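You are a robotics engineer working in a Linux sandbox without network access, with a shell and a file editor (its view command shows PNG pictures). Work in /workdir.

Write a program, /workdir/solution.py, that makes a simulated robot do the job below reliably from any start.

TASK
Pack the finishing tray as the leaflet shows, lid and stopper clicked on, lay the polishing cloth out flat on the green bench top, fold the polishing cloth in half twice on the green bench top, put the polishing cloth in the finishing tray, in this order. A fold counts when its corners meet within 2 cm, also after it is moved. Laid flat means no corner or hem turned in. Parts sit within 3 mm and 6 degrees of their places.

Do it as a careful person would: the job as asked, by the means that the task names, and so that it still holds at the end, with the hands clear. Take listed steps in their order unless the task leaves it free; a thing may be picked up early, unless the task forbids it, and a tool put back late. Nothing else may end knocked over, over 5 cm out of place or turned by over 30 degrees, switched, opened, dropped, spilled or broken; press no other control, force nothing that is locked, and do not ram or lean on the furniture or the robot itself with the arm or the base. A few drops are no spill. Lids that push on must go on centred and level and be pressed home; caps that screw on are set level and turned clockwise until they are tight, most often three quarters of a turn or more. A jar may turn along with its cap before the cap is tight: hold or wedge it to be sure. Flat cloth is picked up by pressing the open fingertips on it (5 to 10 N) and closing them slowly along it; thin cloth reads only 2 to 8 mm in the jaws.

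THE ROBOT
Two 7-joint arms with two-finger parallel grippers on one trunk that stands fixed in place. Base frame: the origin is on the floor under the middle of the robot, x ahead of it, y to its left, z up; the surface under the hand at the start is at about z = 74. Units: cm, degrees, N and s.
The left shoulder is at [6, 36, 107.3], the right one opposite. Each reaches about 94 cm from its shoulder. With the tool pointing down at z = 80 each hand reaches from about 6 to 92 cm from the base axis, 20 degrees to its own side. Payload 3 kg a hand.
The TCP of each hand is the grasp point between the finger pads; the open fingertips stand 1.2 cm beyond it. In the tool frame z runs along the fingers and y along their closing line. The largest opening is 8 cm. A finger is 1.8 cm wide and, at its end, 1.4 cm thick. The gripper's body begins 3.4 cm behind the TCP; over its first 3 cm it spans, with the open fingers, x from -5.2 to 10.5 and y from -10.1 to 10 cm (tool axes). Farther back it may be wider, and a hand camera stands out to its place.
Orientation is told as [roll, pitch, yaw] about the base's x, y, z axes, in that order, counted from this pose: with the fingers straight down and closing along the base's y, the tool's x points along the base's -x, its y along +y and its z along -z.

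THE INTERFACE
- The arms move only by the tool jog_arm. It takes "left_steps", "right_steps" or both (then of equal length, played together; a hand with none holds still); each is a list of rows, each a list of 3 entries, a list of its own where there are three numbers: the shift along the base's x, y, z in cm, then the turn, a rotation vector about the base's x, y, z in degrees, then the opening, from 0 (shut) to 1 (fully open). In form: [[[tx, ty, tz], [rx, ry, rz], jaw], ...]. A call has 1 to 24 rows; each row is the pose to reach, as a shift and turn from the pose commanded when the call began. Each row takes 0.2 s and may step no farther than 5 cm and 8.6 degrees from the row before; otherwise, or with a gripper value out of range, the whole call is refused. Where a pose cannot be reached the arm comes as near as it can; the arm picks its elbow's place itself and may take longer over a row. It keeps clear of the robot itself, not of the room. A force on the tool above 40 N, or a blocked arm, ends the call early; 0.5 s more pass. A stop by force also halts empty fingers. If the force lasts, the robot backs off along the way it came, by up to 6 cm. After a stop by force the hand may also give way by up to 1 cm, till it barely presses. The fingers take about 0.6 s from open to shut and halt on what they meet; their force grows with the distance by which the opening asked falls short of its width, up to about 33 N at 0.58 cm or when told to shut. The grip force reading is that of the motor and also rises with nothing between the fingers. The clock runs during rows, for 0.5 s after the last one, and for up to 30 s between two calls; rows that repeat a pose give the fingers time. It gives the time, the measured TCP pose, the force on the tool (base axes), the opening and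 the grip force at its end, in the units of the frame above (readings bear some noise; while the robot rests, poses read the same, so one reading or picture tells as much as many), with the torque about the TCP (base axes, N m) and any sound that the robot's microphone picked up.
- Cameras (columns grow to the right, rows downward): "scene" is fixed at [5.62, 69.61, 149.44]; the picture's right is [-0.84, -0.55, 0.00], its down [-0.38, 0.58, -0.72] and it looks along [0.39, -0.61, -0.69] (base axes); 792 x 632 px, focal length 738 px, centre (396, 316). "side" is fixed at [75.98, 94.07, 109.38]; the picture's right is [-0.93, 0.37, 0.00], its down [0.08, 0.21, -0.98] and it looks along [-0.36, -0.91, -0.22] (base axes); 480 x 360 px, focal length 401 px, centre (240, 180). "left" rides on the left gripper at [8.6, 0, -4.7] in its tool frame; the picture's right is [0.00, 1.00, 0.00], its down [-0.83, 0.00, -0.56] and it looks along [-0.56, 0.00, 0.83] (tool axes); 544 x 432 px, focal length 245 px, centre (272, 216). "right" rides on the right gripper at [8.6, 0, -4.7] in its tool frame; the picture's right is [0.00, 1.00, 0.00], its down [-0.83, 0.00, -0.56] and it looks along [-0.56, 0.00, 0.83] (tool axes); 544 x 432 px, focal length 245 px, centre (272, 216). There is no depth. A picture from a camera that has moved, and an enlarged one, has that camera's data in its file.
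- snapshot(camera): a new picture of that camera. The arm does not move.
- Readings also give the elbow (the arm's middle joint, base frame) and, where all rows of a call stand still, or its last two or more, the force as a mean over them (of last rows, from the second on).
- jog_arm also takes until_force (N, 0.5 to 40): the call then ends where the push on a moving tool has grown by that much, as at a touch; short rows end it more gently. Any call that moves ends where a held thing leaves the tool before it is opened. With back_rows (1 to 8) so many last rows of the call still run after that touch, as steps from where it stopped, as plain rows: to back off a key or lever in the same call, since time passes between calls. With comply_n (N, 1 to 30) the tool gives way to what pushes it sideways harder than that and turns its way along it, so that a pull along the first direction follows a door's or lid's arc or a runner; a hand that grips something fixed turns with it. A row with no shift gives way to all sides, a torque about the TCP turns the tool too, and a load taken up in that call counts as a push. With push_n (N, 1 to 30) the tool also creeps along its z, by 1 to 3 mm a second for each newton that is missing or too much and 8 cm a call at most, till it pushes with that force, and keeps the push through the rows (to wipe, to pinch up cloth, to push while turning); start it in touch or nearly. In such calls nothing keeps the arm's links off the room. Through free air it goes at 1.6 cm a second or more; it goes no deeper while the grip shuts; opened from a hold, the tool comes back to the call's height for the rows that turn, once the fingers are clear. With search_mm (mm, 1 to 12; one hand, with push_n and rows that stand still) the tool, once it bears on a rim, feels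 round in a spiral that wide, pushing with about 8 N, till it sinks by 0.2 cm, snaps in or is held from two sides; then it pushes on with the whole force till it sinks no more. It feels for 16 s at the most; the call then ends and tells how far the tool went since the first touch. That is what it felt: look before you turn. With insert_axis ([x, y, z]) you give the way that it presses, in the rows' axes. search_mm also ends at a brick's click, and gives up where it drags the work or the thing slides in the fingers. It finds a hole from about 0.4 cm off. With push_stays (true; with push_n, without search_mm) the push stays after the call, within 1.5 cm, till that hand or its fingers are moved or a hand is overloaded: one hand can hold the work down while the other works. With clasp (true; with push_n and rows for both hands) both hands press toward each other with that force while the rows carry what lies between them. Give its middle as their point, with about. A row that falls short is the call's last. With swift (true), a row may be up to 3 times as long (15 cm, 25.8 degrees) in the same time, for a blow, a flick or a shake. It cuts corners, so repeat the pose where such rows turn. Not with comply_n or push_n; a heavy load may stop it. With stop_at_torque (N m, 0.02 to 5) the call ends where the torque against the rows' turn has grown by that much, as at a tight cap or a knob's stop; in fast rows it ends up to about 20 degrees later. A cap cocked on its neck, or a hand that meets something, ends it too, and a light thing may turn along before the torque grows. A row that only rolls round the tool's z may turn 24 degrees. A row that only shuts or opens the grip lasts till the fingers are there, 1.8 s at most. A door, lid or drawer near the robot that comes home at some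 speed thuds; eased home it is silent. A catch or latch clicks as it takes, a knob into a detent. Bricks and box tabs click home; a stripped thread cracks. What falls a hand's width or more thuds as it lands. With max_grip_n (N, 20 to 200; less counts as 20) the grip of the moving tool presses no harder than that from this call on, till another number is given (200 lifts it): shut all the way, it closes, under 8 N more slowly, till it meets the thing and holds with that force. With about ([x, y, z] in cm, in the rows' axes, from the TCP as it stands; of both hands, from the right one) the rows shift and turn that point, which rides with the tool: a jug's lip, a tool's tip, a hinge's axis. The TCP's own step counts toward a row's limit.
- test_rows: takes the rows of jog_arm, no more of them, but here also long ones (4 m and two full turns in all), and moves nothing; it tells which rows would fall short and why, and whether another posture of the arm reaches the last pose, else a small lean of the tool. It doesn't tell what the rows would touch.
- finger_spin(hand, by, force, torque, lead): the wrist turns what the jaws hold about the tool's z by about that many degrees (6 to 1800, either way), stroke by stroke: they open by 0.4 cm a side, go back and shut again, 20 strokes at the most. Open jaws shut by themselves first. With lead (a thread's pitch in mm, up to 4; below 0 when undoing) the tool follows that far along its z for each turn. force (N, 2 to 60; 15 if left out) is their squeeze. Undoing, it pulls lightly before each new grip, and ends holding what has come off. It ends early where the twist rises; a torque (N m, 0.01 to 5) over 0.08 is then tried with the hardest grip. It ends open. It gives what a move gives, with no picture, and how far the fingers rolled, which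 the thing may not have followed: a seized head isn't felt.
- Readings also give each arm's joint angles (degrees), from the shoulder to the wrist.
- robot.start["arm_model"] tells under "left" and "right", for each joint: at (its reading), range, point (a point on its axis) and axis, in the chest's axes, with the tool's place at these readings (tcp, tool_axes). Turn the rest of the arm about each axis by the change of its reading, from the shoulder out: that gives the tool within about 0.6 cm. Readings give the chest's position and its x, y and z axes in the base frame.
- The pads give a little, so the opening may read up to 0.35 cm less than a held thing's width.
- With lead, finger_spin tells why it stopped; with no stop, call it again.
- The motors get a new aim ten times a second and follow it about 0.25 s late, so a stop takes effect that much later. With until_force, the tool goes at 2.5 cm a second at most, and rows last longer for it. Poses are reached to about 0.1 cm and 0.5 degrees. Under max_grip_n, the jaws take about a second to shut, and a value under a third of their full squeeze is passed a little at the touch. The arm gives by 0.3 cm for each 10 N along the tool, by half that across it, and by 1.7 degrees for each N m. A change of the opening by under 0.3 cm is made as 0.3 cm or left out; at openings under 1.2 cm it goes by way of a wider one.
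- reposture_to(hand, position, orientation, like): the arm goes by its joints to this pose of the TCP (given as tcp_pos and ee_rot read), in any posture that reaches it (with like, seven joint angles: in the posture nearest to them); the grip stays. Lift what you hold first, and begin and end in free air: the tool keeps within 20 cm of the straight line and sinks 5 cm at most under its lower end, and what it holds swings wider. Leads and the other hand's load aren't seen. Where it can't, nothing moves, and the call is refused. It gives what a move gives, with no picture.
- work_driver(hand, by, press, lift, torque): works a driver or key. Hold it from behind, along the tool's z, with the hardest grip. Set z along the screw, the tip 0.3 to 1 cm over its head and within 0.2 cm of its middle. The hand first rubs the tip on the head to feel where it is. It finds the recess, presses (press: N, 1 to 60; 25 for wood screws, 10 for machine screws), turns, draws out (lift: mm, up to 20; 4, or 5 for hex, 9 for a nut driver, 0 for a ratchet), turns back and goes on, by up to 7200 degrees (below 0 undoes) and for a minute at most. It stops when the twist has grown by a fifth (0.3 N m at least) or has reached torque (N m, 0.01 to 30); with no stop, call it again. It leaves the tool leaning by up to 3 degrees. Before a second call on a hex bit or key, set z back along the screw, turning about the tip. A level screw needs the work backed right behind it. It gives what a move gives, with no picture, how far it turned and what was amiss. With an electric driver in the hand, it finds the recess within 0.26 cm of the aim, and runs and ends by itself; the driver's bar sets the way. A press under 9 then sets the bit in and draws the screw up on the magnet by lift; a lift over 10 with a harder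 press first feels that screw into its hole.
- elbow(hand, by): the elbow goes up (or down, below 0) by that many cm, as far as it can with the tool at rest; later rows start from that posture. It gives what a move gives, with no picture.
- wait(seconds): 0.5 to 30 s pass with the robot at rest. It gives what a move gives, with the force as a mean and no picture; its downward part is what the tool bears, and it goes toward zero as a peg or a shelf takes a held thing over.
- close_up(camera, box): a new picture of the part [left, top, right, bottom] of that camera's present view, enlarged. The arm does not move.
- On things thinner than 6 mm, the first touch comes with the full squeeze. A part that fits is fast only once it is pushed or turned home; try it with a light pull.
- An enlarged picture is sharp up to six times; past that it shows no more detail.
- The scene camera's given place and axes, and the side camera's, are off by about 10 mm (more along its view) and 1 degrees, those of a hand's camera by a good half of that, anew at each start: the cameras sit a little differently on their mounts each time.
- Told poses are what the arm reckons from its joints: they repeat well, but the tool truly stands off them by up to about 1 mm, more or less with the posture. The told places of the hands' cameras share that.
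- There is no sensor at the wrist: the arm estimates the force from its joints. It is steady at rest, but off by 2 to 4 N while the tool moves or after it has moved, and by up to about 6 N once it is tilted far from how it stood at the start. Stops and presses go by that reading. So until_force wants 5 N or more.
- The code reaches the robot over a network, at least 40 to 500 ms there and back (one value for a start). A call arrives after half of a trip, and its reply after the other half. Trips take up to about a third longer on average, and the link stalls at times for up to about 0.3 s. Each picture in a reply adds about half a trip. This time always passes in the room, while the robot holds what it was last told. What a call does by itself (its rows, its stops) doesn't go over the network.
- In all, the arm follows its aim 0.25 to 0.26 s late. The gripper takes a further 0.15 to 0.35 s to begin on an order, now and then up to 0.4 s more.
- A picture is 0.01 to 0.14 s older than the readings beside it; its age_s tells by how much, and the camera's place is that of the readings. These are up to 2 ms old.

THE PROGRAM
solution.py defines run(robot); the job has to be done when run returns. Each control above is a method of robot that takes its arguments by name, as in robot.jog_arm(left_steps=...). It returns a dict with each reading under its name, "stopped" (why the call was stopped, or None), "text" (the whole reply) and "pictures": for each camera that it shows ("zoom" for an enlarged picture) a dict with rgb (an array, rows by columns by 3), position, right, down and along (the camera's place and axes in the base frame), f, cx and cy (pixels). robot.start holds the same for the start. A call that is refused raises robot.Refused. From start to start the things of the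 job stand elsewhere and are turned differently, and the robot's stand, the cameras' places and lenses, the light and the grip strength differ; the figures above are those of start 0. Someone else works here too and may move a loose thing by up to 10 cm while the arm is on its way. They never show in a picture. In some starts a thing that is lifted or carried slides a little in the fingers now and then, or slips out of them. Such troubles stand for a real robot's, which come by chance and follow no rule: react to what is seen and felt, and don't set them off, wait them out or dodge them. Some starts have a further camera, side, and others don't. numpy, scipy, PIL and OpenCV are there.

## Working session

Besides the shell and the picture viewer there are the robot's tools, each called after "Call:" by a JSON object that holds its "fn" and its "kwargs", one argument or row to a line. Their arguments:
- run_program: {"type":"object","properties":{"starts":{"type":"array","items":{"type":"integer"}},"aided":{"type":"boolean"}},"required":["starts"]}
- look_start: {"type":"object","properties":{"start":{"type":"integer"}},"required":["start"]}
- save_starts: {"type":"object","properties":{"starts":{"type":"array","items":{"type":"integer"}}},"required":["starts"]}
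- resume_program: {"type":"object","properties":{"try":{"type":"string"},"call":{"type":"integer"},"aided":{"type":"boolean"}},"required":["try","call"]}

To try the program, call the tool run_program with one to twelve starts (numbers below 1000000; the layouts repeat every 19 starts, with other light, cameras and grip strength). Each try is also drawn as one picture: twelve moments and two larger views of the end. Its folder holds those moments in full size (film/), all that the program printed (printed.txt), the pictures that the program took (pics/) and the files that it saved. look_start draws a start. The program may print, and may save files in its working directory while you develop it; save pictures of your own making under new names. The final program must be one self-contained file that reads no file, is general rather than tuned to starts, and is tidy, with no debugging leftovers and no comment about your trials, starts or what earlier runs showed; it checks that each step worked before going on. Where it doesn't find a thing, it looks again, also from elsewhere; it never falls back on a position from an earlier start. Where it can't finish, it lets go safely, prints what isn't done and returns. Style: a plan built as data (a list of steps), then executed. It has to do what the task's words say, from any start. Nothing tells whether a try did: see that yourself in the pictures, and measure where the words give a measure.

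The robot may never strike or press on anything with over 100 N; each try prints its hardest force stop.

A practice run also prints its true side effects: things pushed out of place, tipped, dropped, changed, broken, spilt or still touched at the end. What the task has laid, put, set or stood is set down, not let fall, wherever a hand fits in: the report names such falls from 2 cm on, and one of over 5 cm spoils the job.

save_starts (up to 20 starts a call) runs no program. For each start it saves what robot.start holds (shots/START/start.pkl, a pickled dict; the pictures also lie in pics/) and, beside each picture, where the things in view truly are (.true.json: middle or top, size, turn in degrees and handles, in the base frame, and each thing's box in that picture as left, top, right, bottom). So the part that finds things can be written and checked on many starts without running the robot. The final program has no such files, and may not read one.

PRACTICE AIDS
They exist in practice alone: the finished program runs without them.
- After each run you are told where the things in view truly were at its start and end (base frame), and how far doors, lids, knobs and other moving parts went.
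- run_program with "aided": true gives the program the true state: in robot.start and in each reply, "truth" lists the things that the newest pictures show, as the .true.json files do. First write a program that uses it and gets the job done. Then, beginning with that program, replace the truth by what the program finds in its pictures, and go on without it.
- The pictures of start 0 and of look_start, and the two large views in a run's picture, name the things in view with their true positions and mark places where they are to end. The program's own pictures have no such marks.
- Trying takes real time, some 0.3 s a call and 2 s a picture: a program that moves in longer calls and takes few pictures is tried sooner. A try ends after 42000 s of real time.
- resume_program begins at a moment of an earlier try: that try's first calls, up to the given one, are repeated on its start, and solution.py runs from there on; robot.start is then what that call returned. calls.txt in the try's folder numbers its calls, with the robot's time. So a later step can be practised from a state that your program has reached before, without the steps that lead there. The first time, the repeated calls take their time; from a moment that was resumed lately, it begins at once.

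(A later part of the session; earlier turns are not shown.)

```bash
cd /workdir && cat src/c_see.py src/d_parts.py
```

```text
# ---------------------------------------------------------------- colours and calibration

def hsv(rgb, blur=0.8):
    """Hue in degrees, saturation and value from 0 to 1."""
    smooth = cv2.GaussianBlur(rgb.astype(np.float32) / 255, (0, 0), blur)
    return np.moveaxis(cv2.cvtColor(smooth, cv2.COLOR_RGB2HSV), -1, 0)


def is_bench(rgb):
    hue, sat, val = hsv(rgb, 2.0)
    return (hue > 75) & (hue < 190) & (sat > 0.1) & (val > 0.08)


def white_balance(views):
    """Channel gains that give the bench top its own green."""
    seen = np.median(np.concatenate([v.rgb[is_bench(v.rgb)] for v in views]), 0)
    return BENCH_TINT * seen[1] / seen


def colours(view):
    """Masks of the colours that the things of the job have."""
    hue, sat, val = hsv(view.rgb)
    green = (hue > 85) & (hue < 185) & (sat > 0.11) & (val > 0.05)
    level = np.median(val[green]) if green.any() else 0.3
    hue = wrap(hue)
    return {
        "green": green,
        "yellow": (hue > 39) & (hue < 66) & (sat > 0.4),
        "red": (hue > -20) & (hue < 11) & (sat > 0.42),
        "brown": (hue > 8) & (hue < 27) & (sat > 0.45) & (val < 1.5 * level),
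        "tan": (hue > 22) & (hue < 41) & (sat > 0.33) & (sat < 0.72),
        "black": ~green & (sat < 0.33) & (val < 0.85 * level),
        "white": ~green & (sat < 0.22) & (val > 0.95 * level),
    }


def bench_texture(view, grid):
    """The bench's speckle as seen from straight above, and where it is in view."""
    points = grid.points(BENCH_Z)
    seen = cv2.erode(is_bench(view.rgb).astype(np.uint8), np.ones((5, 5), np.uint8))
    seen = view.sample(seen, points) > 0
    grey = np.log(view.sample(view.rgb[..., :2].astype(np.float32).mean(-1), points) + 8)
    weight = seen.astype(np.float32)
    coarse = cv2.GaussianBlur(grey * weight, (0, 0), 8) / (cv2.GaussianBlur(weight, (0, 0), 8) + 1e-4)
    return cv2.GaussianBlur((grey - coarse) * weight, (0, 0), 1.2), seen


def peak(score):
    """The best place in a score image, to a fraction of a cell."""
    r, c = np.unravel_index(np.argmax(score), score.shape)
    if not (0 < r < score.shape[0] - 1 and 0 < c < score.shape[1] - 1):
        return None
    lines = (score[r - 1:r + 2, c], score[r, c - 1:c + 2])
    return np.array([r, c]) + [0.5 * (a - z) / min(a - 2 * m + z, -1e-9) for a, m, z in lines]


def speckle_matches(views, grid, reach, half=24):
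    """Pixel pairs (view, pixel, view, pixel) that show the same spot of the bench."""
    maps = [bench_texture(v, grid) for v in views]
    whole = [cv2.erode(seen.astype(np.uint8), np.ones((2 * half + 1,) * 2, np.uint8)) > 0 for _, seen in maps]
    wide = half + int(reach / grid.cell)
    matches = []
    for i in range(len(views)):
        for j in range(i):
            for r in range(wide, grid.shape[0] - wide, 28):
                for c in range(wide, grid.shape[1] - wide, 28):
                    if not (whole[i][r, c] and whole[j][r, c]):
                        continue
                    score = cv2.matchTemplate(maps[j][0][r - wide:r + wide + 1, c - wide:c + wide + 1],
                                              maps[i][0][r - half:r + half + 1, c - half:c + half + 1],
                                              cv2.TM_CCOEFF_NORMED)
                    best = peak(score) if score.max() > 0.45 else None
                    if best is not None:
                        spots = grid.world([[r, c], np.array([r, c]) + best - (wide - half)], BENCH_Z)
                        matches.append((i, views[i].project(spots[0]), j, views[j].project(spots[1])))
    return matches


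def fit_mount(views, centre):
    """The camera's offset on its mount that makes the views agree, the misfit and the match count."""
    grid = Grid(np.array(centre[:2]) - 20, np.array(centre[:2]) + 20, 0.1)
    correction = np.zeros(6)
    for reach, tolerance in ((3.5, 0.3), (1.0, 0.06), (0.5, 0.04)):
        matches = speckle_matches(views, grid, reach)
        if len(matches) < 20:
            return correction, np.inf, len(matches)
        first, a, second, b = (np.array(column) for column in zip(*matches))

        def misfit(trial):
            gaps = np.zeros((len(matches), 2))
            for k, view in enumerate(views):
                view.correct(trial)
                gaps[first == k] += view.on_plane(a[first == k], BENCH_Z)[:, :2]
                gaps[second == k] -= view.on_plane(b[second == k], BENCH_Z)[:, :2]
            return np.concatenate([gaps.ravel(), 0.05 * trial])

        correction = optimize.least_squares(misfit, correction, loss="cauchy", f_scale=tolerance).x
        error = np.median(np.abs(misfit(correction)))
    return correction, error, len(matches)


# ---------------------------------------------------------------- the kit's parts

def ring(radius, z, centre=(0.0, 0.0)):
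    angles = np.linspace(0, 2 * np.pi, 48, endpoint=False)
    return np.column_stack([centre[0] + radius * np.cos(angles), centre[1] + radius * np.sin(angles),
                            np.full(48, float(z))])


def frame(length, width, z, centre=(0.0, 0.0)):
    return np.array([[centre[0] + a * length / 2, centre[1] + b * width / 2, z]
                     for a, b in ((1, 1), (-1, 1), (-1, -1), (1, -1))], float)


def solid(*loops):
    return np.concatenate(loops)


def drum(radius, low, high):
    return solid(ring(radius, low), ring(radius, high))


@dataclass(frozen=True, eq=False)
class Part:
    """Heights count from the part's foot.

    grip and head are (width, height) of the places to hold it by when it stands and when it has fallen.
    Each outline is a point set whose hull shows as an edge; each paint is one whose hull has these colours.
    A patch (colours, height, inner radius, outer radius, weight) is a ring that tells the part from afar.
    """
    name: str
    height: float
    radius: float
    grip: tuple
    outlines: tuple
    paints: tuple
    patches: tuple
    round: bool = True
    head: tuple = None
    tilts: tuple = (0,)

    @property
    def hull(self):
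        return solid(*self.outlines, *(points for _, points in self.paints))


TIN = Part("wax tin", 4.0, 2.6, (5.2, 3.9), (ring(2.42, 4.0), drum(2.6, 0, 4.0)),
           ((("yellow",), ring(2.42, 4.0)),),
           (((("yellow",), 4.0, 0.0, 2.1, 1.0), (("yellow",), 4.0, 2.9, 3.6, -1.0)),))
LID = Part("wax tin lid", 1.3, 2.9, (5.8, 1.45), (drum(2.9, 0, 1.2),),
           ((("red",), drum(2.9, 0, 1.2)),),
           (((("red",), 1.0, 0.0, 2.6, 1.0), (("red",), 1.0, 3.9, 4.6, -1.0)),))
BOTTLE = Part("teak oil bottle", 8.2, 1.85, (3.7, 5.4), (ring(0.65, 8.2), ring(1.0, 8.2), drum(1.85, 0, 5.4)),
              ((("brown", "white"), solid(drum(1.85, 0, 5.4), ring(1.0, 6.8))), (("brown", "black"), drum(1.0, 6.8, 8.2))),
              (((("brown",), 6.0, 0.0, 1.2, 0.6), (("brown", "white"), 1.0, 0.0, 1.5, 0.2),
                (("brown", "black"), 7.9, 0.0, 0.8, 0.2), (("brown",), 6.0, 3.4, 4.2, -1.0)),
               ((("brown", "white"), 1.9, 0.0, 1.7, 0.45), (("brown",), 1.9, 0.0, 4.0, 1.0),
                (("brown", "white"), 1.9, 5.2, 6.0, -1.5))),
              head=(2.0, 7.7), tilts=(0, 90))
STOPPER = Part("bottle stopper", 2.4, 1.2, (2.4, 2.3), (drum(1.2, 1.2, 2.3),),
               ((("black",), drum(1.2, 1.2, 2.35)), (("tan",), drum(0.63, 0, 1.2))),
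               (((("black",), 2.0, 0.0, 1.0, 1.0), (("black",), 2.0, 2.0, 2.8, -1.5)),
                ((("black", "tan"), 1.2, 0.0, 1.0, 0.25), (("black",), 1.2, 0.0, 1.3, 1.0),
                 (("black",), 1.2, 2.1, 2.7, -1.5))),
               head=(2.4, 1.8), tilts=(0, 65, 90, 180))
BLOCK = Part("cork rubbing block", 3.6, 3.4, (5.6, 3.75), (solid(frame(4.0, 5.6, 0), frame(4.0, 5.6, 3.6)),),
             ((("tan",), solid(frame(4.0, 5.6, 0), frame(4.0, 5.6, 3.6))),),
             (((("tan",), 3.4, 0.0, 1.9, 0.5), (("tan",), 0.2, 0.0, 1.9, 0.5), (("tan",), 1.8, 4.8, 5.6, -1.0)),),
             round=False)
PARTS = (TIN, LID, BOTTLE, STOPPER, BLOCK)

TRAY_SIZE = (30.0, 23.0)
TRAY_HEIGHT = 2.8
BAY_SIDE = 21.4
BAY_FLOOR = 0.6
POCKET_FLOOR = 1.2
CLOTH_BAY = (-3.5, 0.0)
POCKETS = {TIN: (11.1, 7.6), BOTTLE: (11.1, -0.2), BLOCK: (11.1, -7.6)}
CAP_SEATS = {LID: (TIN, 3.15), STOPPER: (BOTTLE, 7.0)}
TRAY_OUTLINES = (frame(*TRAY_SIZE, TRAY_HEIGHT), frame(BAY_SIDE, BAY_SIDE, TRAY_HEIGHT, CLOTH_BAY),
                 ring(2.72, TRAY_HEIGHT, POCKETS[TIN]), ring(1.97, TRAY_HEIGHT, POCKETS[BOTTLE]),
                 frame(5.8, 4.2, TRAY_HEIGHT, POCKETS[BLOCK]))


@dataclass
class Place:
    """Where a thing is: the middle of its foot, its turn, and its tilt toward the way it is turned."""
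    foot: np.ndarray
    yaw: float = 0.0
    tilt: float = 0.0
    score: float = 0.0

    @property
    def axes(self):
        return turn(UP, self.yaw) @ turn(LEFTWARD, self.tilt)

    def point(self, xy=(0.0, 0.0), z=0.0):
        return self.foot + self.axes @ at(xy, z)


def resting(part, ground, yaw=0.0, tilt=0.0):
    """The place of the part when it rests with its middle over this point."""
    place = Place(np.zeros(3), yaw, tilt)
    lowest = (part.hull @ place.axes[2]).min()
    return Place(ground - at(place.point(z=part.height / 2), lowest), yaw, tilt)


class Edges:
    """Scores how well outlines fall on the edges of a picture."""

    def __init__(self, view, blur):
        self.view = view
        smooth = np.log(cv2.GaussianBlur(view.rgb.astype(np.float32), (0, 0), blur) + 20)
        self.slopes = [cv2.Sobel(smooth, cv2.CV_32F, *order, scale=blur / 8) for order in ((1, 0), (0, 1))]

    def trace(self, outlines, foot, axes, spacing=0.25):
        """Points along the outlines, and the picture's normals at them."""
        points, normals = [], []
        for outline in outlines:
            world = foot + outline @ axes.T
            hull = world[cv2.convexHull(self.view.project(world).astype(np.float32), returnPoints=False).ravel()]
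            hull = np.vstack([hull, hull[:1]])
            run = np.r_[0, np.cumsum(np.linalg.norm(np.diff(hull, axis=0), axis=1))]
            stops = np.arange(spacing / 2, run[-1], spacing)
            along = np.column_stack([np.interp(stops, run, hull[:, k]) for k in range(3)])
            pixels = self.view.project(along)
            tangent = np.roll(pixels, -1, 0) - np.roll(pixels, 1, 0)
            points.append(along)
            normals.append(tangent[:, ::-1] * [1, -1] / (np.linalg.norm(tangent, axis=1, keepdims=True) + 1e-9))
        return np.concatenate(points), np.concatenate(normals)

    def score(self, points, normals):
        gx, gy = (self.view.sample(slope, points) for slope in self.slopes)
        across = gx * normals[:, :1] + gy * normals[:, 1:]
        return np.sqrt(np.linalg.norm(across, axis=-1)).mean(-1)


def fit_outlines(view, outlines, foot, axes, reach, spin=0.0, free=np.eye(3)[:2]):
    """Shift the outlines along the two free directions, and spin them about the third, onto their edges."""
    middle = solid(*outlines).mean(0)
    outlines = [outline - middle for outline in outlines]
    pivot, pole = foot + axes @ middle, np.cross(*free)
    per_cm = view.f / max((pivot - view.pos) @ view.axes[:, 2], 1.0)
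    size = np.linalg.norm(solid(*outlines), axis=1).max()
    cell, turned = reach / 7, 0.0
    while True:
        edges = Edges(view, max(0.9, 0.6 * cell * per_cm))
        steps = np.stack(np.meshgrid(*[np.arange(-7, 8) * cell] * 2), -1).reshape(-1, 2) @ free
        notch = np.degrees(1.5 * cell / size)
        best = (-1.0,)
        for angle in np.arange(-np.ceil(spin / notch), np.ceil(spin / notch) + 1) * notch:
            points, normals = edges.trace(outlines, pivot, turn(pole, turned + angle) @ axes)
            scores = edges.score(points + steps[:, None], normals)
            best = max(best, (scores.max(), angle, int(scores.argmax())))
        pivot, turned = pivot + steps[best[2]], turned + best[1]
        if cell < 0.02:
            return pivot - turn(pole, turned) @ axes @ middle, turned, best[0]
        cell, spin = cell / 3.5, min(spin, 1.5 * notch)


def refine(view, outlines, guess, reach, spin=0.0):
    foot, turned, score = fit_outlines(view, outlines, guess.foot, guess.axes, reach, spin)
    return Place(foot, guess.yaw + turned, guess.tilt, score)


def overlap(view, seen, scale, part, place):
    """For each pixel, how well the part's colours match the seen ones with the part's middle shifted there."""
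    middle = view.project(place.point(z=part.height / 2))
    hulls = [(view.project(place.foot + points @ place.axes.T) - middle) * scale for _, points in part.paints]
    half = int(np.abs(solid(*hulls)).max()) + 7
    eye = (view.pos - place.foot) @ place.axes[:, 2]
    labels = np.zeros((2 * half + 1,) * 2, np.uint8)
    for k in np.argsort([-abs(points[:, 2].mean() - eye) for _, points in part.paints]):
        cv2.fillConvexPoly(labels, cv2.convexHull(np.round(16 * (hulls[k] + half)).astype(np.int32)), int(k) + 1, shift=4)
    near = ndimage.binary_dilation(labels, iterations=6)
    common = stray = 0.0
    for k, layer in enumerate(seen):
        elsewhere = near & ((labels == 0) | (part is STOPPER) & (labels != k + 1))
        common = common + cv2.filter2D(layer, -1, (labels == k + 1).astype(np.float32), borderType=cv2.BORDER_CONSTANT)
        stray = stray + cv2.filter2D(layer, -1, elsewhere.astype(np.float32), borderType=cv2.BORDER_CONSTANT)
    return common / (np.count_nonzero(labels) + stray)


def recognise(view, part, ground, reach=3.0):
    """The part's exact place and attitude near this point of the ground, or None."""
    scale = min(1.0, 9 * np.linalg.norm(view.pos - ground) / view.f)
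    masks = colours(view)
    seen = [cv2.resize(np.any([masks[n] for n in names], 0).astype(np.float32), None, fx=scale, fy=scale,
                       interpolation=cv2.INTER_AREA) for names, _ in part.paints]
    pixels = (np.moveaxis(np.indices(seen[0].shape)[::-1], 0, -1) + 0.5) / scale - 0.5
    attitudes = [(yaw, tilt) for tilt in part.tilts
                 for yaw in (range(0, 360, 15) if tilt % 180 else [0] if part.round else range(0, 180, 10))]
    best = Place(ground)
    for span in (reach, 1.0):
        found = []
        for yaw, tilt in attitudes:
            place = resting(part, ground, yaw, tilt)
            spots = view.on_plane(pixels, place.point(z=part.height / 2)[2])[..., :2]
            score = overlap(view, seen, scale, part, place) * (np.linalg.norm(spots - ground[:2], axis=-1) < span)
            found.append((score.max(), yaw, tilt, spots.reshape(-1, 2)[score.argmax()]))
        score, yaw, tilt, xy = max(found, key=lambda match: match[0])
        ground = at(xy, ground[2])
        best = resting(part, ground, yaw, tilt)
    if score < 0.4:
        return None
    outlines = part.outlines + ((part.paints[1][1],) if best.tilt else ())
    best = refine(view, outlines, best, 0.6, 0.0 if part.round and best.tilt % 180 == 0 else 15.0)
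    return best if best.score > 0.15 else None


def clear_of_fingers(view):
    """The part of a hand camera's picture that the fingers cannot cover."""
    rows = (np.arange(view.rgb.shape[0]) - view.centre[1]) / view.f
    return np.repeat((rows < 0.27)[:, None], view.rgb.shape[1], 1)


def likeness(patches, views, grid):
    """For each cell, how much the views look as if a part with these patches were there (about 0 to 1)."""
    total, count = np.zeros(grid.shape), np.zeros(grid.shape)
    for view in views:
        masks, score = colours(view), np.zeros(grid.shape)
        seen = np.ones(grid.shape, bool)
        for names, z, inner, outer, weight in patches:
            span = np.arange(-np.ceil(outer / grid.cell), np.ceil(outer / grid.cell) + 1) * grid.cell
            radius = np.hypot(*np.meshgrid(span, span))
            kernel = ((radius >= inner) & (radius <= outer)).astype(np.float32)
            points = grid.points(BENCH_Z + z)
            layer = view.sample(np.any([masks[n] for n in names], 0).astype(np.float32), points)
            score += weight * cv2.filter2D(layer, -1, kernel / kernel.sum())
            if weight > 0:
                visible = view.sample(clear_of_fingers(view).astype(np.float32), points)
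                seen &= cv2.filter2D(visible, -1, kernel / kernel.sum()) > 0.95
        total += score * seen
        count += seen
    return total / np.maximum(count, 1)


def spot(part, views, grid, allowed):
    """The part's rough place among the allowed cells, or None."""
    for patches in part.patches:
        score = ndimage.gaussian_filter(likeness(patches, views, grid), 0.25 / grid.cell) * allowed
        cell = np.unravel_index(np.argmax(score), score.shape)
        if score[cell] > 0.5:
            return Place(grid.world(cell, BENCH_Z), score=score[cell])
    return None


def largest(mask):
    labels, count = ndimage.label(mask)
    return labels == 1 + np.argmax(np.bincount(labels.ravel())[1:]) if count else mask


def vote(views, grid, name, z):
    """The share of the views that see this colour at each cell."""
    points = grid.points(z)
    seen = [view.sample(clear_of_fingers(view).astype(np.float32), points) for view in views]
    hits = [view.sample(colours(view)[name].astype(np.float32), points) for view in views]
    return sum(h * s for h, s in zip(hits, seen)) / np.maximum(sum(seen), 0.5)


def find_tray(views, grid):
    wood = vote(views, grid, "tan", BENCH_Z + TRAY_HEIGHT) > 0.4
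    disc = np.ones((int(6 / grid.cell),) * 2, bool)
    wood = ndimage.binary_fill_holes(ndimage.binary_closing(wood, np.ones((3, 3))))
    labels, count = ndimage.label(ndimage.binary_opening(wood, disc))
    best = None
    for label in range(1, count + 1):
        centre, size, angle = cv2.minAreaRect(grid.world(np.argwhere(labels == label)).astype(np.float32))
        if np.abs(np.sort(size)[::-1] - TRAY_SIZE).max() > 4.5:
            continue
        yaw = wrap(angle + (90 if size[1] > size[0] else 0), 180)
        for view in views:
            for flip in (0, 180):
                place = refine(view, TRAY_OUTLINES, Place(at(centre, BENCH_Z), yaw + flip), 2.0, 3.0)
                best = place if best is None or place.score > best.score else best
    return best


def find_bench(views, grid):
    """The lowest and highest x and y of the green top."""
    green = ndimage.binary_opening(vote(views, grid, "green", BENCH_Z) > 0.3, np.ones((5, 5)))
    cells = grid.world(np.argwhere(largest(green)))
    return np.percentile(cells, 0.1, 0), np.percentile(cells, 99.9, 0)


def find_leaflet(views, grid, bench):
    """The two ends of the line on which the leaflet's face stands on the bench."""
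    xy = grid.points(BENCH_Z)[..., :2]
    on_bench = np.all((xy > bench[0] + 3) & (xy < bench[1] - 2), -1)
    paper = largest(ndimage.binary_opening((vote(views, grid, "white", BENCH_Z) > 0.5) & on_bench))
    columns = np.flatnonzero(paper.any(0))
    if len(columns) * grid.cell < 20:
        return None
    front = grid.world(np.column_stack([paper.argmax(0)[columns], columns]))
    line = optimize.least_squares(lambda p: np.polyval(p, front[:, 1]) - front[:, 0],
                                  [0.0, np.median(front[:, 0])], loss="cauchy", f_scale=0.3).x
    ys = front[np.abs(np.polyval(line, front[:, 1]) - front[:, 0]) < 1.0, 1]
    return np.array([[np.polyval(line, y), y] for y in (ys.min(), ys.max())])
```

```bash
cd /workdir && cat src/e_bench.py exp/common.py exp/f1.py build.sh lg.sh last.sh
```

```text
# ---------------------------------------------------------------- the workplace

LEAFLET_RISE = np.array([13.4, 0.0, 26.5])
HEAP_HEIGHT = 7.5


def clearance(points, position, axes, opening):
    """The gap between the hand, with its fingers this far apart, and the points."""
    local = (points - position) @ axes
    local[:, 1] = np.abs(local[:, 1])
    half = opening / 2
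    boxes = (((-1.0, half, -1.0), (1.0, half + 1.5, TIP)), ((-1.1, half, -3.4), (1.1, half + 2.7, -1.0)),
             ((-3.6, 0, -11.0), (3.6, 10.3, -3.4)), ((-5.4, 0, -10.0), (10.8, 3.0, -3.4)),
             ((-6.5, 0, -28.0), (6.5, 6.5, -9.0)))
    return min(np.linalg.norm(np.maximum(0, np.maximum(low - local, local - high)), axis=1).min()
               for low, high in map(np.array, boxes))


def hand_points(position, axes):
    """Points on the hand and wrist, for the other hand to keep clear of."""
    body = [[x, y, z] for x in (-3.6, 3.6) for y in np.linspace(-10.3, 10.3, 7) for z in (-3.4, -7, -11)]
    camera = [[x, y, z] for x in (-5.4, 7, 10.8) for y in (-3, 3) for z in (-3.4, -10)]
    wrist = [ring(6.5, z)[::6] for z in (-12, -20, -28)]
    return position + np.vstack([body, camera, *wrist]) @ axes.T


def body_points(part, place):
    """Points on the part's surface, to keep clear of."""
    if part.round:
        layers = [ring(1.2 if part is BOTTLE and z > 6.5 else part.radius, z)[::2]
                  for z in np.arange(part.height, 0, -0.7)]
    else:
        layers = [[[x, y, z] for x in np.linspace(-2, 2, 5) for y in np.linspace(-2.8, 2.8, 7)]
                  for z in np.arange(part.height, 0, -0.9)]
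    return place.foot + np.concatenate(layers) @ place.axes.T


def eye_pose(point, yaw, pitch):
    """The tool pose that puts the hand's camera at this point."""
    axes = tool(yaw, pitch)
    return np.asarray(point, float) - axes @ CAMERA_IN_TOOL, axes


class Workplace:
    """What is known of the bench and the things on it, and moves that keep clear of them."""

    def __init__(self, rig):
        self.rig = rig
        self.grid = Grid((10, -80), (105, 68), 0.25)
        self.bench = self.leaflet = self.tray = None
        self.places = {}
        self.heap = np.zeros((0, 3))

    def backdrop(self):
        """Points on the leaflet and on the wall behind the bench."""
        foot = np.linspace(at(self.leaflet[0], BENCH_Z), at(self.leaflet[1], BENCH_Z), 30)
        leaflet = foot + np.linspace(0, 1, 22)[:, None, None] * LEAFLET_RISE
        wall = [[self.bench[1][0], y, z] for y in np.arange(-60, 70, 4.0) for z in np.arange(75, 135, 4.0)]
        return np.vstack([leaflet.reshape(-1, 3), wall])

    def clutter(self, but=None):
        """Points on the tray's rim, the heaped cloth and the parts."""
        rim = np.array([[x, y, TRAY_HEIGHT] for x in np.linspace(-15, 15, 31) for y in np.linspace(-11.5, 11.5, 24)
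                        if x > 6.9 or x < -14 or abs(y) > 10.6])
        parts = [body_points(part, place) for part, place in self.places.items() if part is not but]
        return np.vstack([self.tray.foot + rim @ self.tray.axes.T, self.heap, *parts])

    def obstacles(self, but=None):
        return np.vstack([self.backdrop(), self.clutter(but)])

    def tray_local(self, xy):
        return (np.asarray(xy, float)[..., :2] - self.tray.foot[:2]) @ self.tray.axes[:2, :2]

    def in_bay(self, xy, margin=0.0):
        return np.all(np.abs(self.tray_local(xy) - CLOTH_BAY) < BAY_SIDE / 2 - margin, -1)

    def open_bench(self, xy, margin=0.0):
        """Whether these points are on the green top, off the tray and not under the leaflet."""
        xy = np.asarray(xy, float)[..., :2]
        inside = np.all((xy > self.bench[0] + margin) & (xy < self.bench[1] - margin), -1)
        on_tray = np.all(np.abs(self.tray_local(xy)) < np.array(TRAY_SIZE) / 2 + margin, -1)
        face = np.interp(xy[..., 1], self.leaflet[:, 1], self.leaflet[:, 0])
        behind = ((xy[..., 0] > face - margin) & (xy[..., 1] > self.leaflet[0, 1] - margin)
                  & (xy[..., 1] < self.leaflet[1, 1] + margin))
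        return inside & ~on_tray & ~behind

    def travel(self, hand, position, axes, jaw=None, height=None):
        """Go up, across and down, at a height that clears the leaflet."""
        rig = self.rig
        start, first = rig.pos(hand), rig.axes(hand)
        height = max(start[2], position[2]) if height is None else height
        backdrop = self.backdrop()
        poses = [(start + share * (position - start), between(hand, first, axes, share))
                 for share in np.linspace(0.1, 0.9, 9)]
        while height < 112 and min(clearance(backdrop, at(p, height), a, FULL_OPEN) for p, a in poses) < 1.0:
            height += 2.0
        path = [(at(start, height), None, None)] if abs(height - start[2]) > 0.3 else []
        path += [(at(poses[4][0], height), poses[4][1], jaw), (at(position, height), axes, jaw)]
        if abs(height - position[2]) > 0.01:
            path.append((position, axes, jaw))
        rig.follow({hand: path})
        if np.linalg.norm(rig.pos(hand) - position) > 1.5:
            self.recover(hand, position, axes)

    def recover(self, hand, position, axes):
        """Reach a pose in free air by way of the joints after the straight way fell short."""
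        rig = self.rig
        rig.move(hand, at(rig.pos(hand), max(rig.pos(hand)[2], 100.0)))
        above = at(position, max(position[2], 100.0))
        orientation = Rotation.from_matrix(axes @ TOOL_DOWN).as_euler("xyz", degrees=True)
        try:
            rig.call("reposture_to", hand=hand, position=above.tolist(), orientation=orientation.tolist())
        except rig.robot.Refused as refusal:
            raise Trouble(f"the {hand} hand cannot reach {np.round(position)}") from refusal
        rig.move(hand, position, axes)
        if np.linalg.norm(rig.pos(hand) - position) > 1.5:
            raise Trouble(f"the {hand} hand cannot reach {np.round(position)}")

    def park(self, hand):
        """Put the hand up and out of the other one's way."""
        rest = np.array([38.0, 58.0 * SIDE[hand], 116.0])
        if np.linalg.norm(self.rig.pos(hand) - rest) > 2:
            self.travel(hand, rest, tool(), height=max(self.rig.pos(hand)[2], 102.0))

    def lift_hands(self, z=102.0):
        rig = self.rig
        if min(rig.pos(h)[2] for h in HANDS) < z - 1:
            rig.follow({h: [(at(rig.pos(h), max(rig.pos(h)[2], z)), None, None)] for h in HANDS})

    def views_from(self, poses):
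        """Bring both open hands to these poses, high over the bench, and take their pictures."""
        rig = self.rig
        self.lift_hands()
        rig.follow({h: [((rig.pos(h) + position) / 2, between(h, rig.axes(h), axes, 0.5), 1.0), (position, axes, 1.0)]
                    for h, (position, axes) in poses.items()})
        for h, (position, axes) in poses.items():
            if np.linalg.norm(rig.pos(h) - position) > 6 or angle_between(rig.axes(h), axes) > 15:
                self.recover(h, position, axes)
        return [rig.look(h) for h in HANDS]

    def overview(self, apart=27.0, z=112.0):
        """Pictures of the whole bench from both hands."""
        return [view for x, pitch in ((52.0, -5.0), (46.0, 28.0)) for view in
                self.views_from({h: (np.array([x, apart * SIDE[h], z]), tool(0, pitch)) for h in HANDS})]

    def map_fixtures(self, views):
        self.bench = find_bench(views, self.grid)
        self.leaflet = find_leaflet(views, self.grid, self.bench)
        self.tray = find_tray(views, self.grid)
        if self.leaflet is None or self.tray is None:
            raise Trouble("the tray or the leaflet is not in sight")

    def map_things(self, views, parts, ruled_out=()):
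        """Note where these parts and the cloth lie, on the open bench or in the tray's bay."""
        allowed = self.open_bench(self.grid.points(BENCH_Z), 0.5)
        yellow = (vote(views, self.grid, "yellow", BENCH_Z + 2) > 0.4) & allowed
        cloth = largest(ndimage.binary_opening(yellow, np.ones((5, 5))))
        cells = self.grid.world(np.argwhere(cloth[::4, ::4]) * 4, BENCH_Z)
        depth = ndimage.distance_transform_edt(cloth)[::4, ::4][cloth[::4, ::4]] * self.grid.cell
        tops = np.minimum(3.5 + 1.5 * depth, HEAP_HEIGHT)
        self.heap = np.vstack([cells + np.outer(tops * share, UP) for share in (0.3, 0.65, 1.0)])
        allowed &= ~ndimage.binary_erosion(cloth, iterations=8)
        bay = self.in_bay(self.grid.points(BENCH_Z), 0.8)
        for part in parts:
            self.places.pop(part, None)
            cells = allowed | (bay & (part is not BLOCK))
            for xy in (xy for missed, xy in ruled_out if missed is part):
                cells = cells & (np.linalg.norm(self.grid.points(0)[..., :2] - xy, axis=-1) > 2.5)
            place = spot(part, views, self.grid, cells)
            if place is not None:
                self.places[part] = Place(place.foot + UP * BAY_FLOOR * self.in_bay(place.foot))

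    def calibrate(self):
        """Find each hand camera's true seat from views of the bench's speckle."""
        rig = self.rig
        x = float(np.clip(self.leaflet[:, 0].min() - 20, 40, 50))
        low = self.tray.foot[1] + 16
        centres = {"left": np.array([x, low + 44]), "right": np.array([x, low])}
        views = {h: [] for h in HANDS}
        for shift, z, yaw, pitch in (((2, 0), 104, 0, 25), ((2, -8), 87, 0, 0), ((2, 8), 87, 0, 0),
                                     ((0, 6), 89, -75, 10), ((2, 0), 88, 0, 30), ((0, -6), 89, 75, 10)):
            rig.follow({h: [(at(centres[h] + shift, z), tool(yaw, pitch), 1.0)] for h in HANDS})
            for h in HANDS:
                views[h].append(rig.look(h))
        rig.follow({h: [(at(centres[h], 100), tool(), 1.0)] for h in HANDS})
        for h in HANDS:
            correction, misfit, _ = fit_mount(views[h], centres[h])
            if misfit > 0.1 or np.abs(correction).max() > 3.0:
                raise Trouble(f"the {h} camera's views of the bench do not agree")
            rig.correction[h] = correction

    def survey(self):
        rig = self.rig
        rig.gain = {}
        views = self.overview()
        rig.gain = {h: white_balance(views[k::2]) for k, h in enumerate(HANDS)}
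        for view, hand in zip(views, HANDS * 2):
            view.rgb = np.clip(view.rgb * rig.gain[hand], 0, 255).astype(np.uint8)
        self.map_fixtures(views)
        self.calibrate()
        views = self.overview()
        self.map_fixtures(views)
        self.map_things(views, PARTS)


import pickle, time, os, traceback
np.set_printoptions(precision=2, suppress=True, linewidth=200)
def truth(rig, name):
    for t in getattr(rig, "last_truth", [])[::-1]:
        if t["name"] == name and "centre" in t: return {k: v for k, v in t.items() if k not in ("name", "box", "size", "corners")}
_call = Rig.call
def _logged(self, name, **a):
    t0 = time.time()
    r = _call(self, name, **a)
    self.n = getattr(self, "n", 0) + 1
    if "truth" in r:
        old = getattr(self, "last_truth", list(self.robot.start.get("truth", [])))
        self.last_truth = list({(t["name"], "top" in t): t for t in old + r["truth"]}.values())
    if name not in ("snapshot", "close_up", "test_rows"):
        hs = [h for h in HANDS if h + "_steps" in a or a.get("hand") == h] or HANDS
        extra = {k[:25]: v for k, v in r.items() if not k.startswith(("left", "right", "chest", "stop")) and k not in ("text", "truth", "pictures", "time_s")}
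        log("#%d %s t=%.0f (%.0fs)" % (self.n, name.replace("jog_arm", ""), r.get("time_s", 0), time.time() - t0),
              *["%s %s %s w%.2f F%s e%.0f" % (h[0], r[h + "_tcp_pos"], [round(v) for v in r[h + "_ee_rot"]], r[h + "_grip_width"], r[h + "_wrist_force"], lean(self, h)) for h in hs],
              (r["stopped"] or "").replace("the force on the tool changed by as much as", "TOUCH")[:75], extra or "")
    return r
Rig.call = _logged
def lean(rig, h):
    wrist = rig.pos(h) - 20.7 * rig.axes(h)[:, 2] - SHOULDER[h]
    return SIDE[h] * (np.array(rig.state[h + "_elbow"]) - SHOULDER[h])[:2] @ across(unit(wrist[:2]))
def dump(name, obj):
    pickle.dump(obj, open(name + ".pkl", "wb"))
def raw(view):
    return dict(rgb=view.rgb, f=view.f, cx=view.centre[0] + .5, cy=view.centre[1] + .5, position=view.told_pos,
                right=view.told_axes[:, 0], down=view.told_axes[:, 1], along=view.told_axes[:, 2])
_logf = open("log.txt", "a")
def log(*a):
    print(*a, file=_logf, flush=True)
def save_site(site):
    rig = site.rig
    dump("site", dict(corr=rig.correction, gain=rig.gain, bench=site.bench, leaflet=site.leaflet, tray=(site.tray.foot, site.tray.yaw), n=rig.n, lens=rig.lens, side="side" in rig.robot.start["pictures"]))
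def resume(robot, folder, packed=PARTS):
    S = pickle.load(open("/workdir/runs/%s/site.pkl" % folder, "rb"))
    r = robot.wait(seconds=0.5)
    L = {h: (v["f"], v["centre"]) if isinstance(v, dict) else v for h, v in S["lens"].items()}
    r["pictures"] = {h: dict(f=L[h][0], cx=L[h][1][0], cy=L[h][1][1]) for h in HANDS}
    if S.get("side", True): r["pictures"]["side"] = None
    robot.start = r
    rig = Rig(robot); rig.last_truth = r.get("truth", []); rig.n = 1
    for h in HANDS:
        if rig.width(h) < 1.5: rig.jaw[h] = 0.0
    rig.correction, rig.gain = S["corr"], S["gain"]
    site = Workplace(rig); site.bench, site.leaflet, site.tray = S["bench"], S["leaflet"], Place(*S["tray"])
    pk = Packer(site); pk.packed = list(packed)
    for p in packed: site.places[p] = pk.home(p)
    dump("site", S)
    return rig, site, pk
def shot(rig, im):
    rig.shots = getattr(rig, "shots", 0) + 1
    cv2.imwrite("shot_%02d.png" % rig.shots, im[:, :, ::-1])
def draw(rig, view, o, tag):
    g = Grid(o.centre - 26, o.centre + 26, 0.1); im = view.sample(view.rgb, g.points(74.1)).copy()
    P = lambda p: tuple(int(v) for v in g.cells(p)[::-1])
    for p, r in zip(o.edge, o.raised): cv2.circle(im, P(p), 1, (0, 255, 255) if r < 0.35 else (255, 0, 255), -1)
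    A = o.angles(); Q = o.corners()
    for i in o.tips(): cv2.putText(im, "%.0f" % A[i] + ("/%.1f" % Q[i] if i in Q else ""), P(o.edge[i]), 0, 0.6, (255, 255, 255), 1)
    t = truth(rig, "polishing cloth")
    if t:
        for k, p in enumerate(t["own_corners"]):
            cv2.circle(im, P(np.array(p)), 7, (255, 0, 0), 2 if p[2] < 74.4 else -1)
        tag += " %.2f" % t["lies_open"]
    cv2.putText(im, tag + " A%.0f" % o.area, (5, 26), 0, 0.9, (255, 255, 255), 2)
    shot(rig, im); rig.marked = rig.shots
def cloth_line(rig, tag):
    t = truth(rig, "polishing cloth")
    if t is None: return
    C = np.array(t["own_corners"]); D = sorted(np.linalg.norm(a - b) for i, a in enumerate(C) for b in C[:i])
    log("CLOTH #%d" % rig.n, tag, " ".join("%.1f,%.1f,%.1f" % (c[0], c[1], c[2] - 74) for c in C), "| pairs %.1f %.1f" % tuple(D[:2]) if D[-1] > 15 else "| spread %.1f" % D[-1], "top %.1f open %.2f" % (t["top_z"] - 74, t["lies_open"]))
def note(rig, views, o, tag):
    rig.looks = getattr(rig, "looks", 0) + 1
    q = o.quad(); cloth_line(rig, "look%d %s A%.0f sides %s" % (rig.looks, tag, o.area, np.linalg.norm(np.roll(q, -1, 0) - q, axis=1).round(1)))
    dump("look_%02d" % rig.looks, dict(views=[(raw(v), rig.correction[h]) for v, h in zip(views, HANDS * 2)], truth=truth(rig, "polishing cloth"), tag=tag))
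    draw(rig, views[0], o, "%d %s" % (rig.looks, tag)); rig.last_o = o
def mark(rig, poses):
    log("poses", [(h, np.round(p, 1), round(yaw_of(h, a)), np.round(a[:, 2], 2)) for h, (p, a) in poses.items()])
    if not hasattr(rig, "last_o"): return
    f = "shot_%02d.png" % rig.marked; im = cv2.imread(f); g = Grid(rig.last_o.centre - 26, rig.last_o.centre + 26, 0.1)
    for p, a in poses.values():
        ends = [tuple(int(v) for v in g.cells(p + s * 2.3 * a[:, 1])[::-1]) for s in (1, -1)]
        cv2.line(im, *ends, (255, 0, 0), 4)
    cv2.imwrite(f, im)
def variant():
    f = "/workdir/variant.txt"; k = int(open(f).read()); open(f, "w").write(str(k + 1)); return k
def keep(rig, view, tag=""):
    im = view.rgb.copy(); t = truth(rig, "polishing cloth")
    for k, p in enumerate(t["own_corners"] if t else []):
        q = view.project(p).astype(int); cv2.circle(im, (int(q[0]), int(q[1])), 6, (255, 0, 0), 2)
    im = cv2.resize(im, (521, 521), interpolation=cv2.INTER_AREA)
    cv2.putText(im, tag, (5, 28), 0, 0.9, (255, 255, 255), 2)
    shot(rig, im)
def rel(rig, tag, cam=None, picture=False):
    if not getattr(rig, "last_truth", None): return
    view = rig.look(cam or ("side" if "side" in rig.robot.start["pictures"] else "scene"))
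    cloth_line(rig, tag)
def in_hand(pk, tag):
    rig = pk.rig; h = pk.grasp.hand
    if not getattr(rig, "last_truth", None): return
    if tag == "taken": rig.close_look(h, rig.pos(h), 5)
    t = truth(rig, pk.part.name)
    mid = pk.offset + pk.attitude[:, 2] * pk.part.height / 2
    log("inhand", tag, pk.part.name, ((np.array(t["centre"]) - rig.pos(h)) @ rig.axes(h) - mid).round(2), "tilt", t["tilt"], "w", rig.width(h))
def pack_all(site, pk, parts=PARTS):
    for part in parts:
        for _ in range(4):
            try:
                (pk.cap if part in CAP_SEATS else pk.seat)(part); break
            except Trouble as e:
                print(e); log("TROUBLE", e); pk.put_aside()
        else: return False
    return True
def run(robot):
    rig = Rig(robot); rig.last_truth = robot.start.get("truth", [])
    site = Workplace(rig); pk = Packer(site)
    try:
        site.survey(); save_site(site)
        ok = pack_all(site, pk); save_site(site); print("packed", ok, rig.n); log("PACKED", ok, rig.n)
        if not ok: return
        ch = Folder(site)
        o = ch.spread(); print("flat", rig.n)
        o = ch.fold_once(o); o = ch.fold_again(o); ch.stow(o)
    except Exception as e:
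        print(traceback.format_exc()[-400:]); log("FAILED", repr(e))
#!/bin/bash
# usage: build.sh [experiment file]
cd /workdir
cat src/[a-y]_*.py > solution.py
if [ -n "$1" ]; then cat exp/common.py "$1" >> solution.py; else cat src/z_*.py >> solution.py; fi
python3 -m py_compile solution.py && wc -l solution.py
#!/bin/bash
# usage: lg.sh run  -> short log
grep -E "CLOTH|^[a-z]|reach|held|stops" /workdir/runs/$1/log.txt | grep -v elbow | cut -c1-${2:-220}
#!/bin/bash
# usage: last.sh COLS WIDTH [all] -> short log and sheet of the newest run
r=$(ls /workdir/runs | tail -1); echo $r
if [ -n "$3" ]; then cut -c1-230 /workdir/runs/$r/log.txt; else /workdir/lg.sh $r; fi
cd /workdir; python3 sheet.py $1 $2 $r
```

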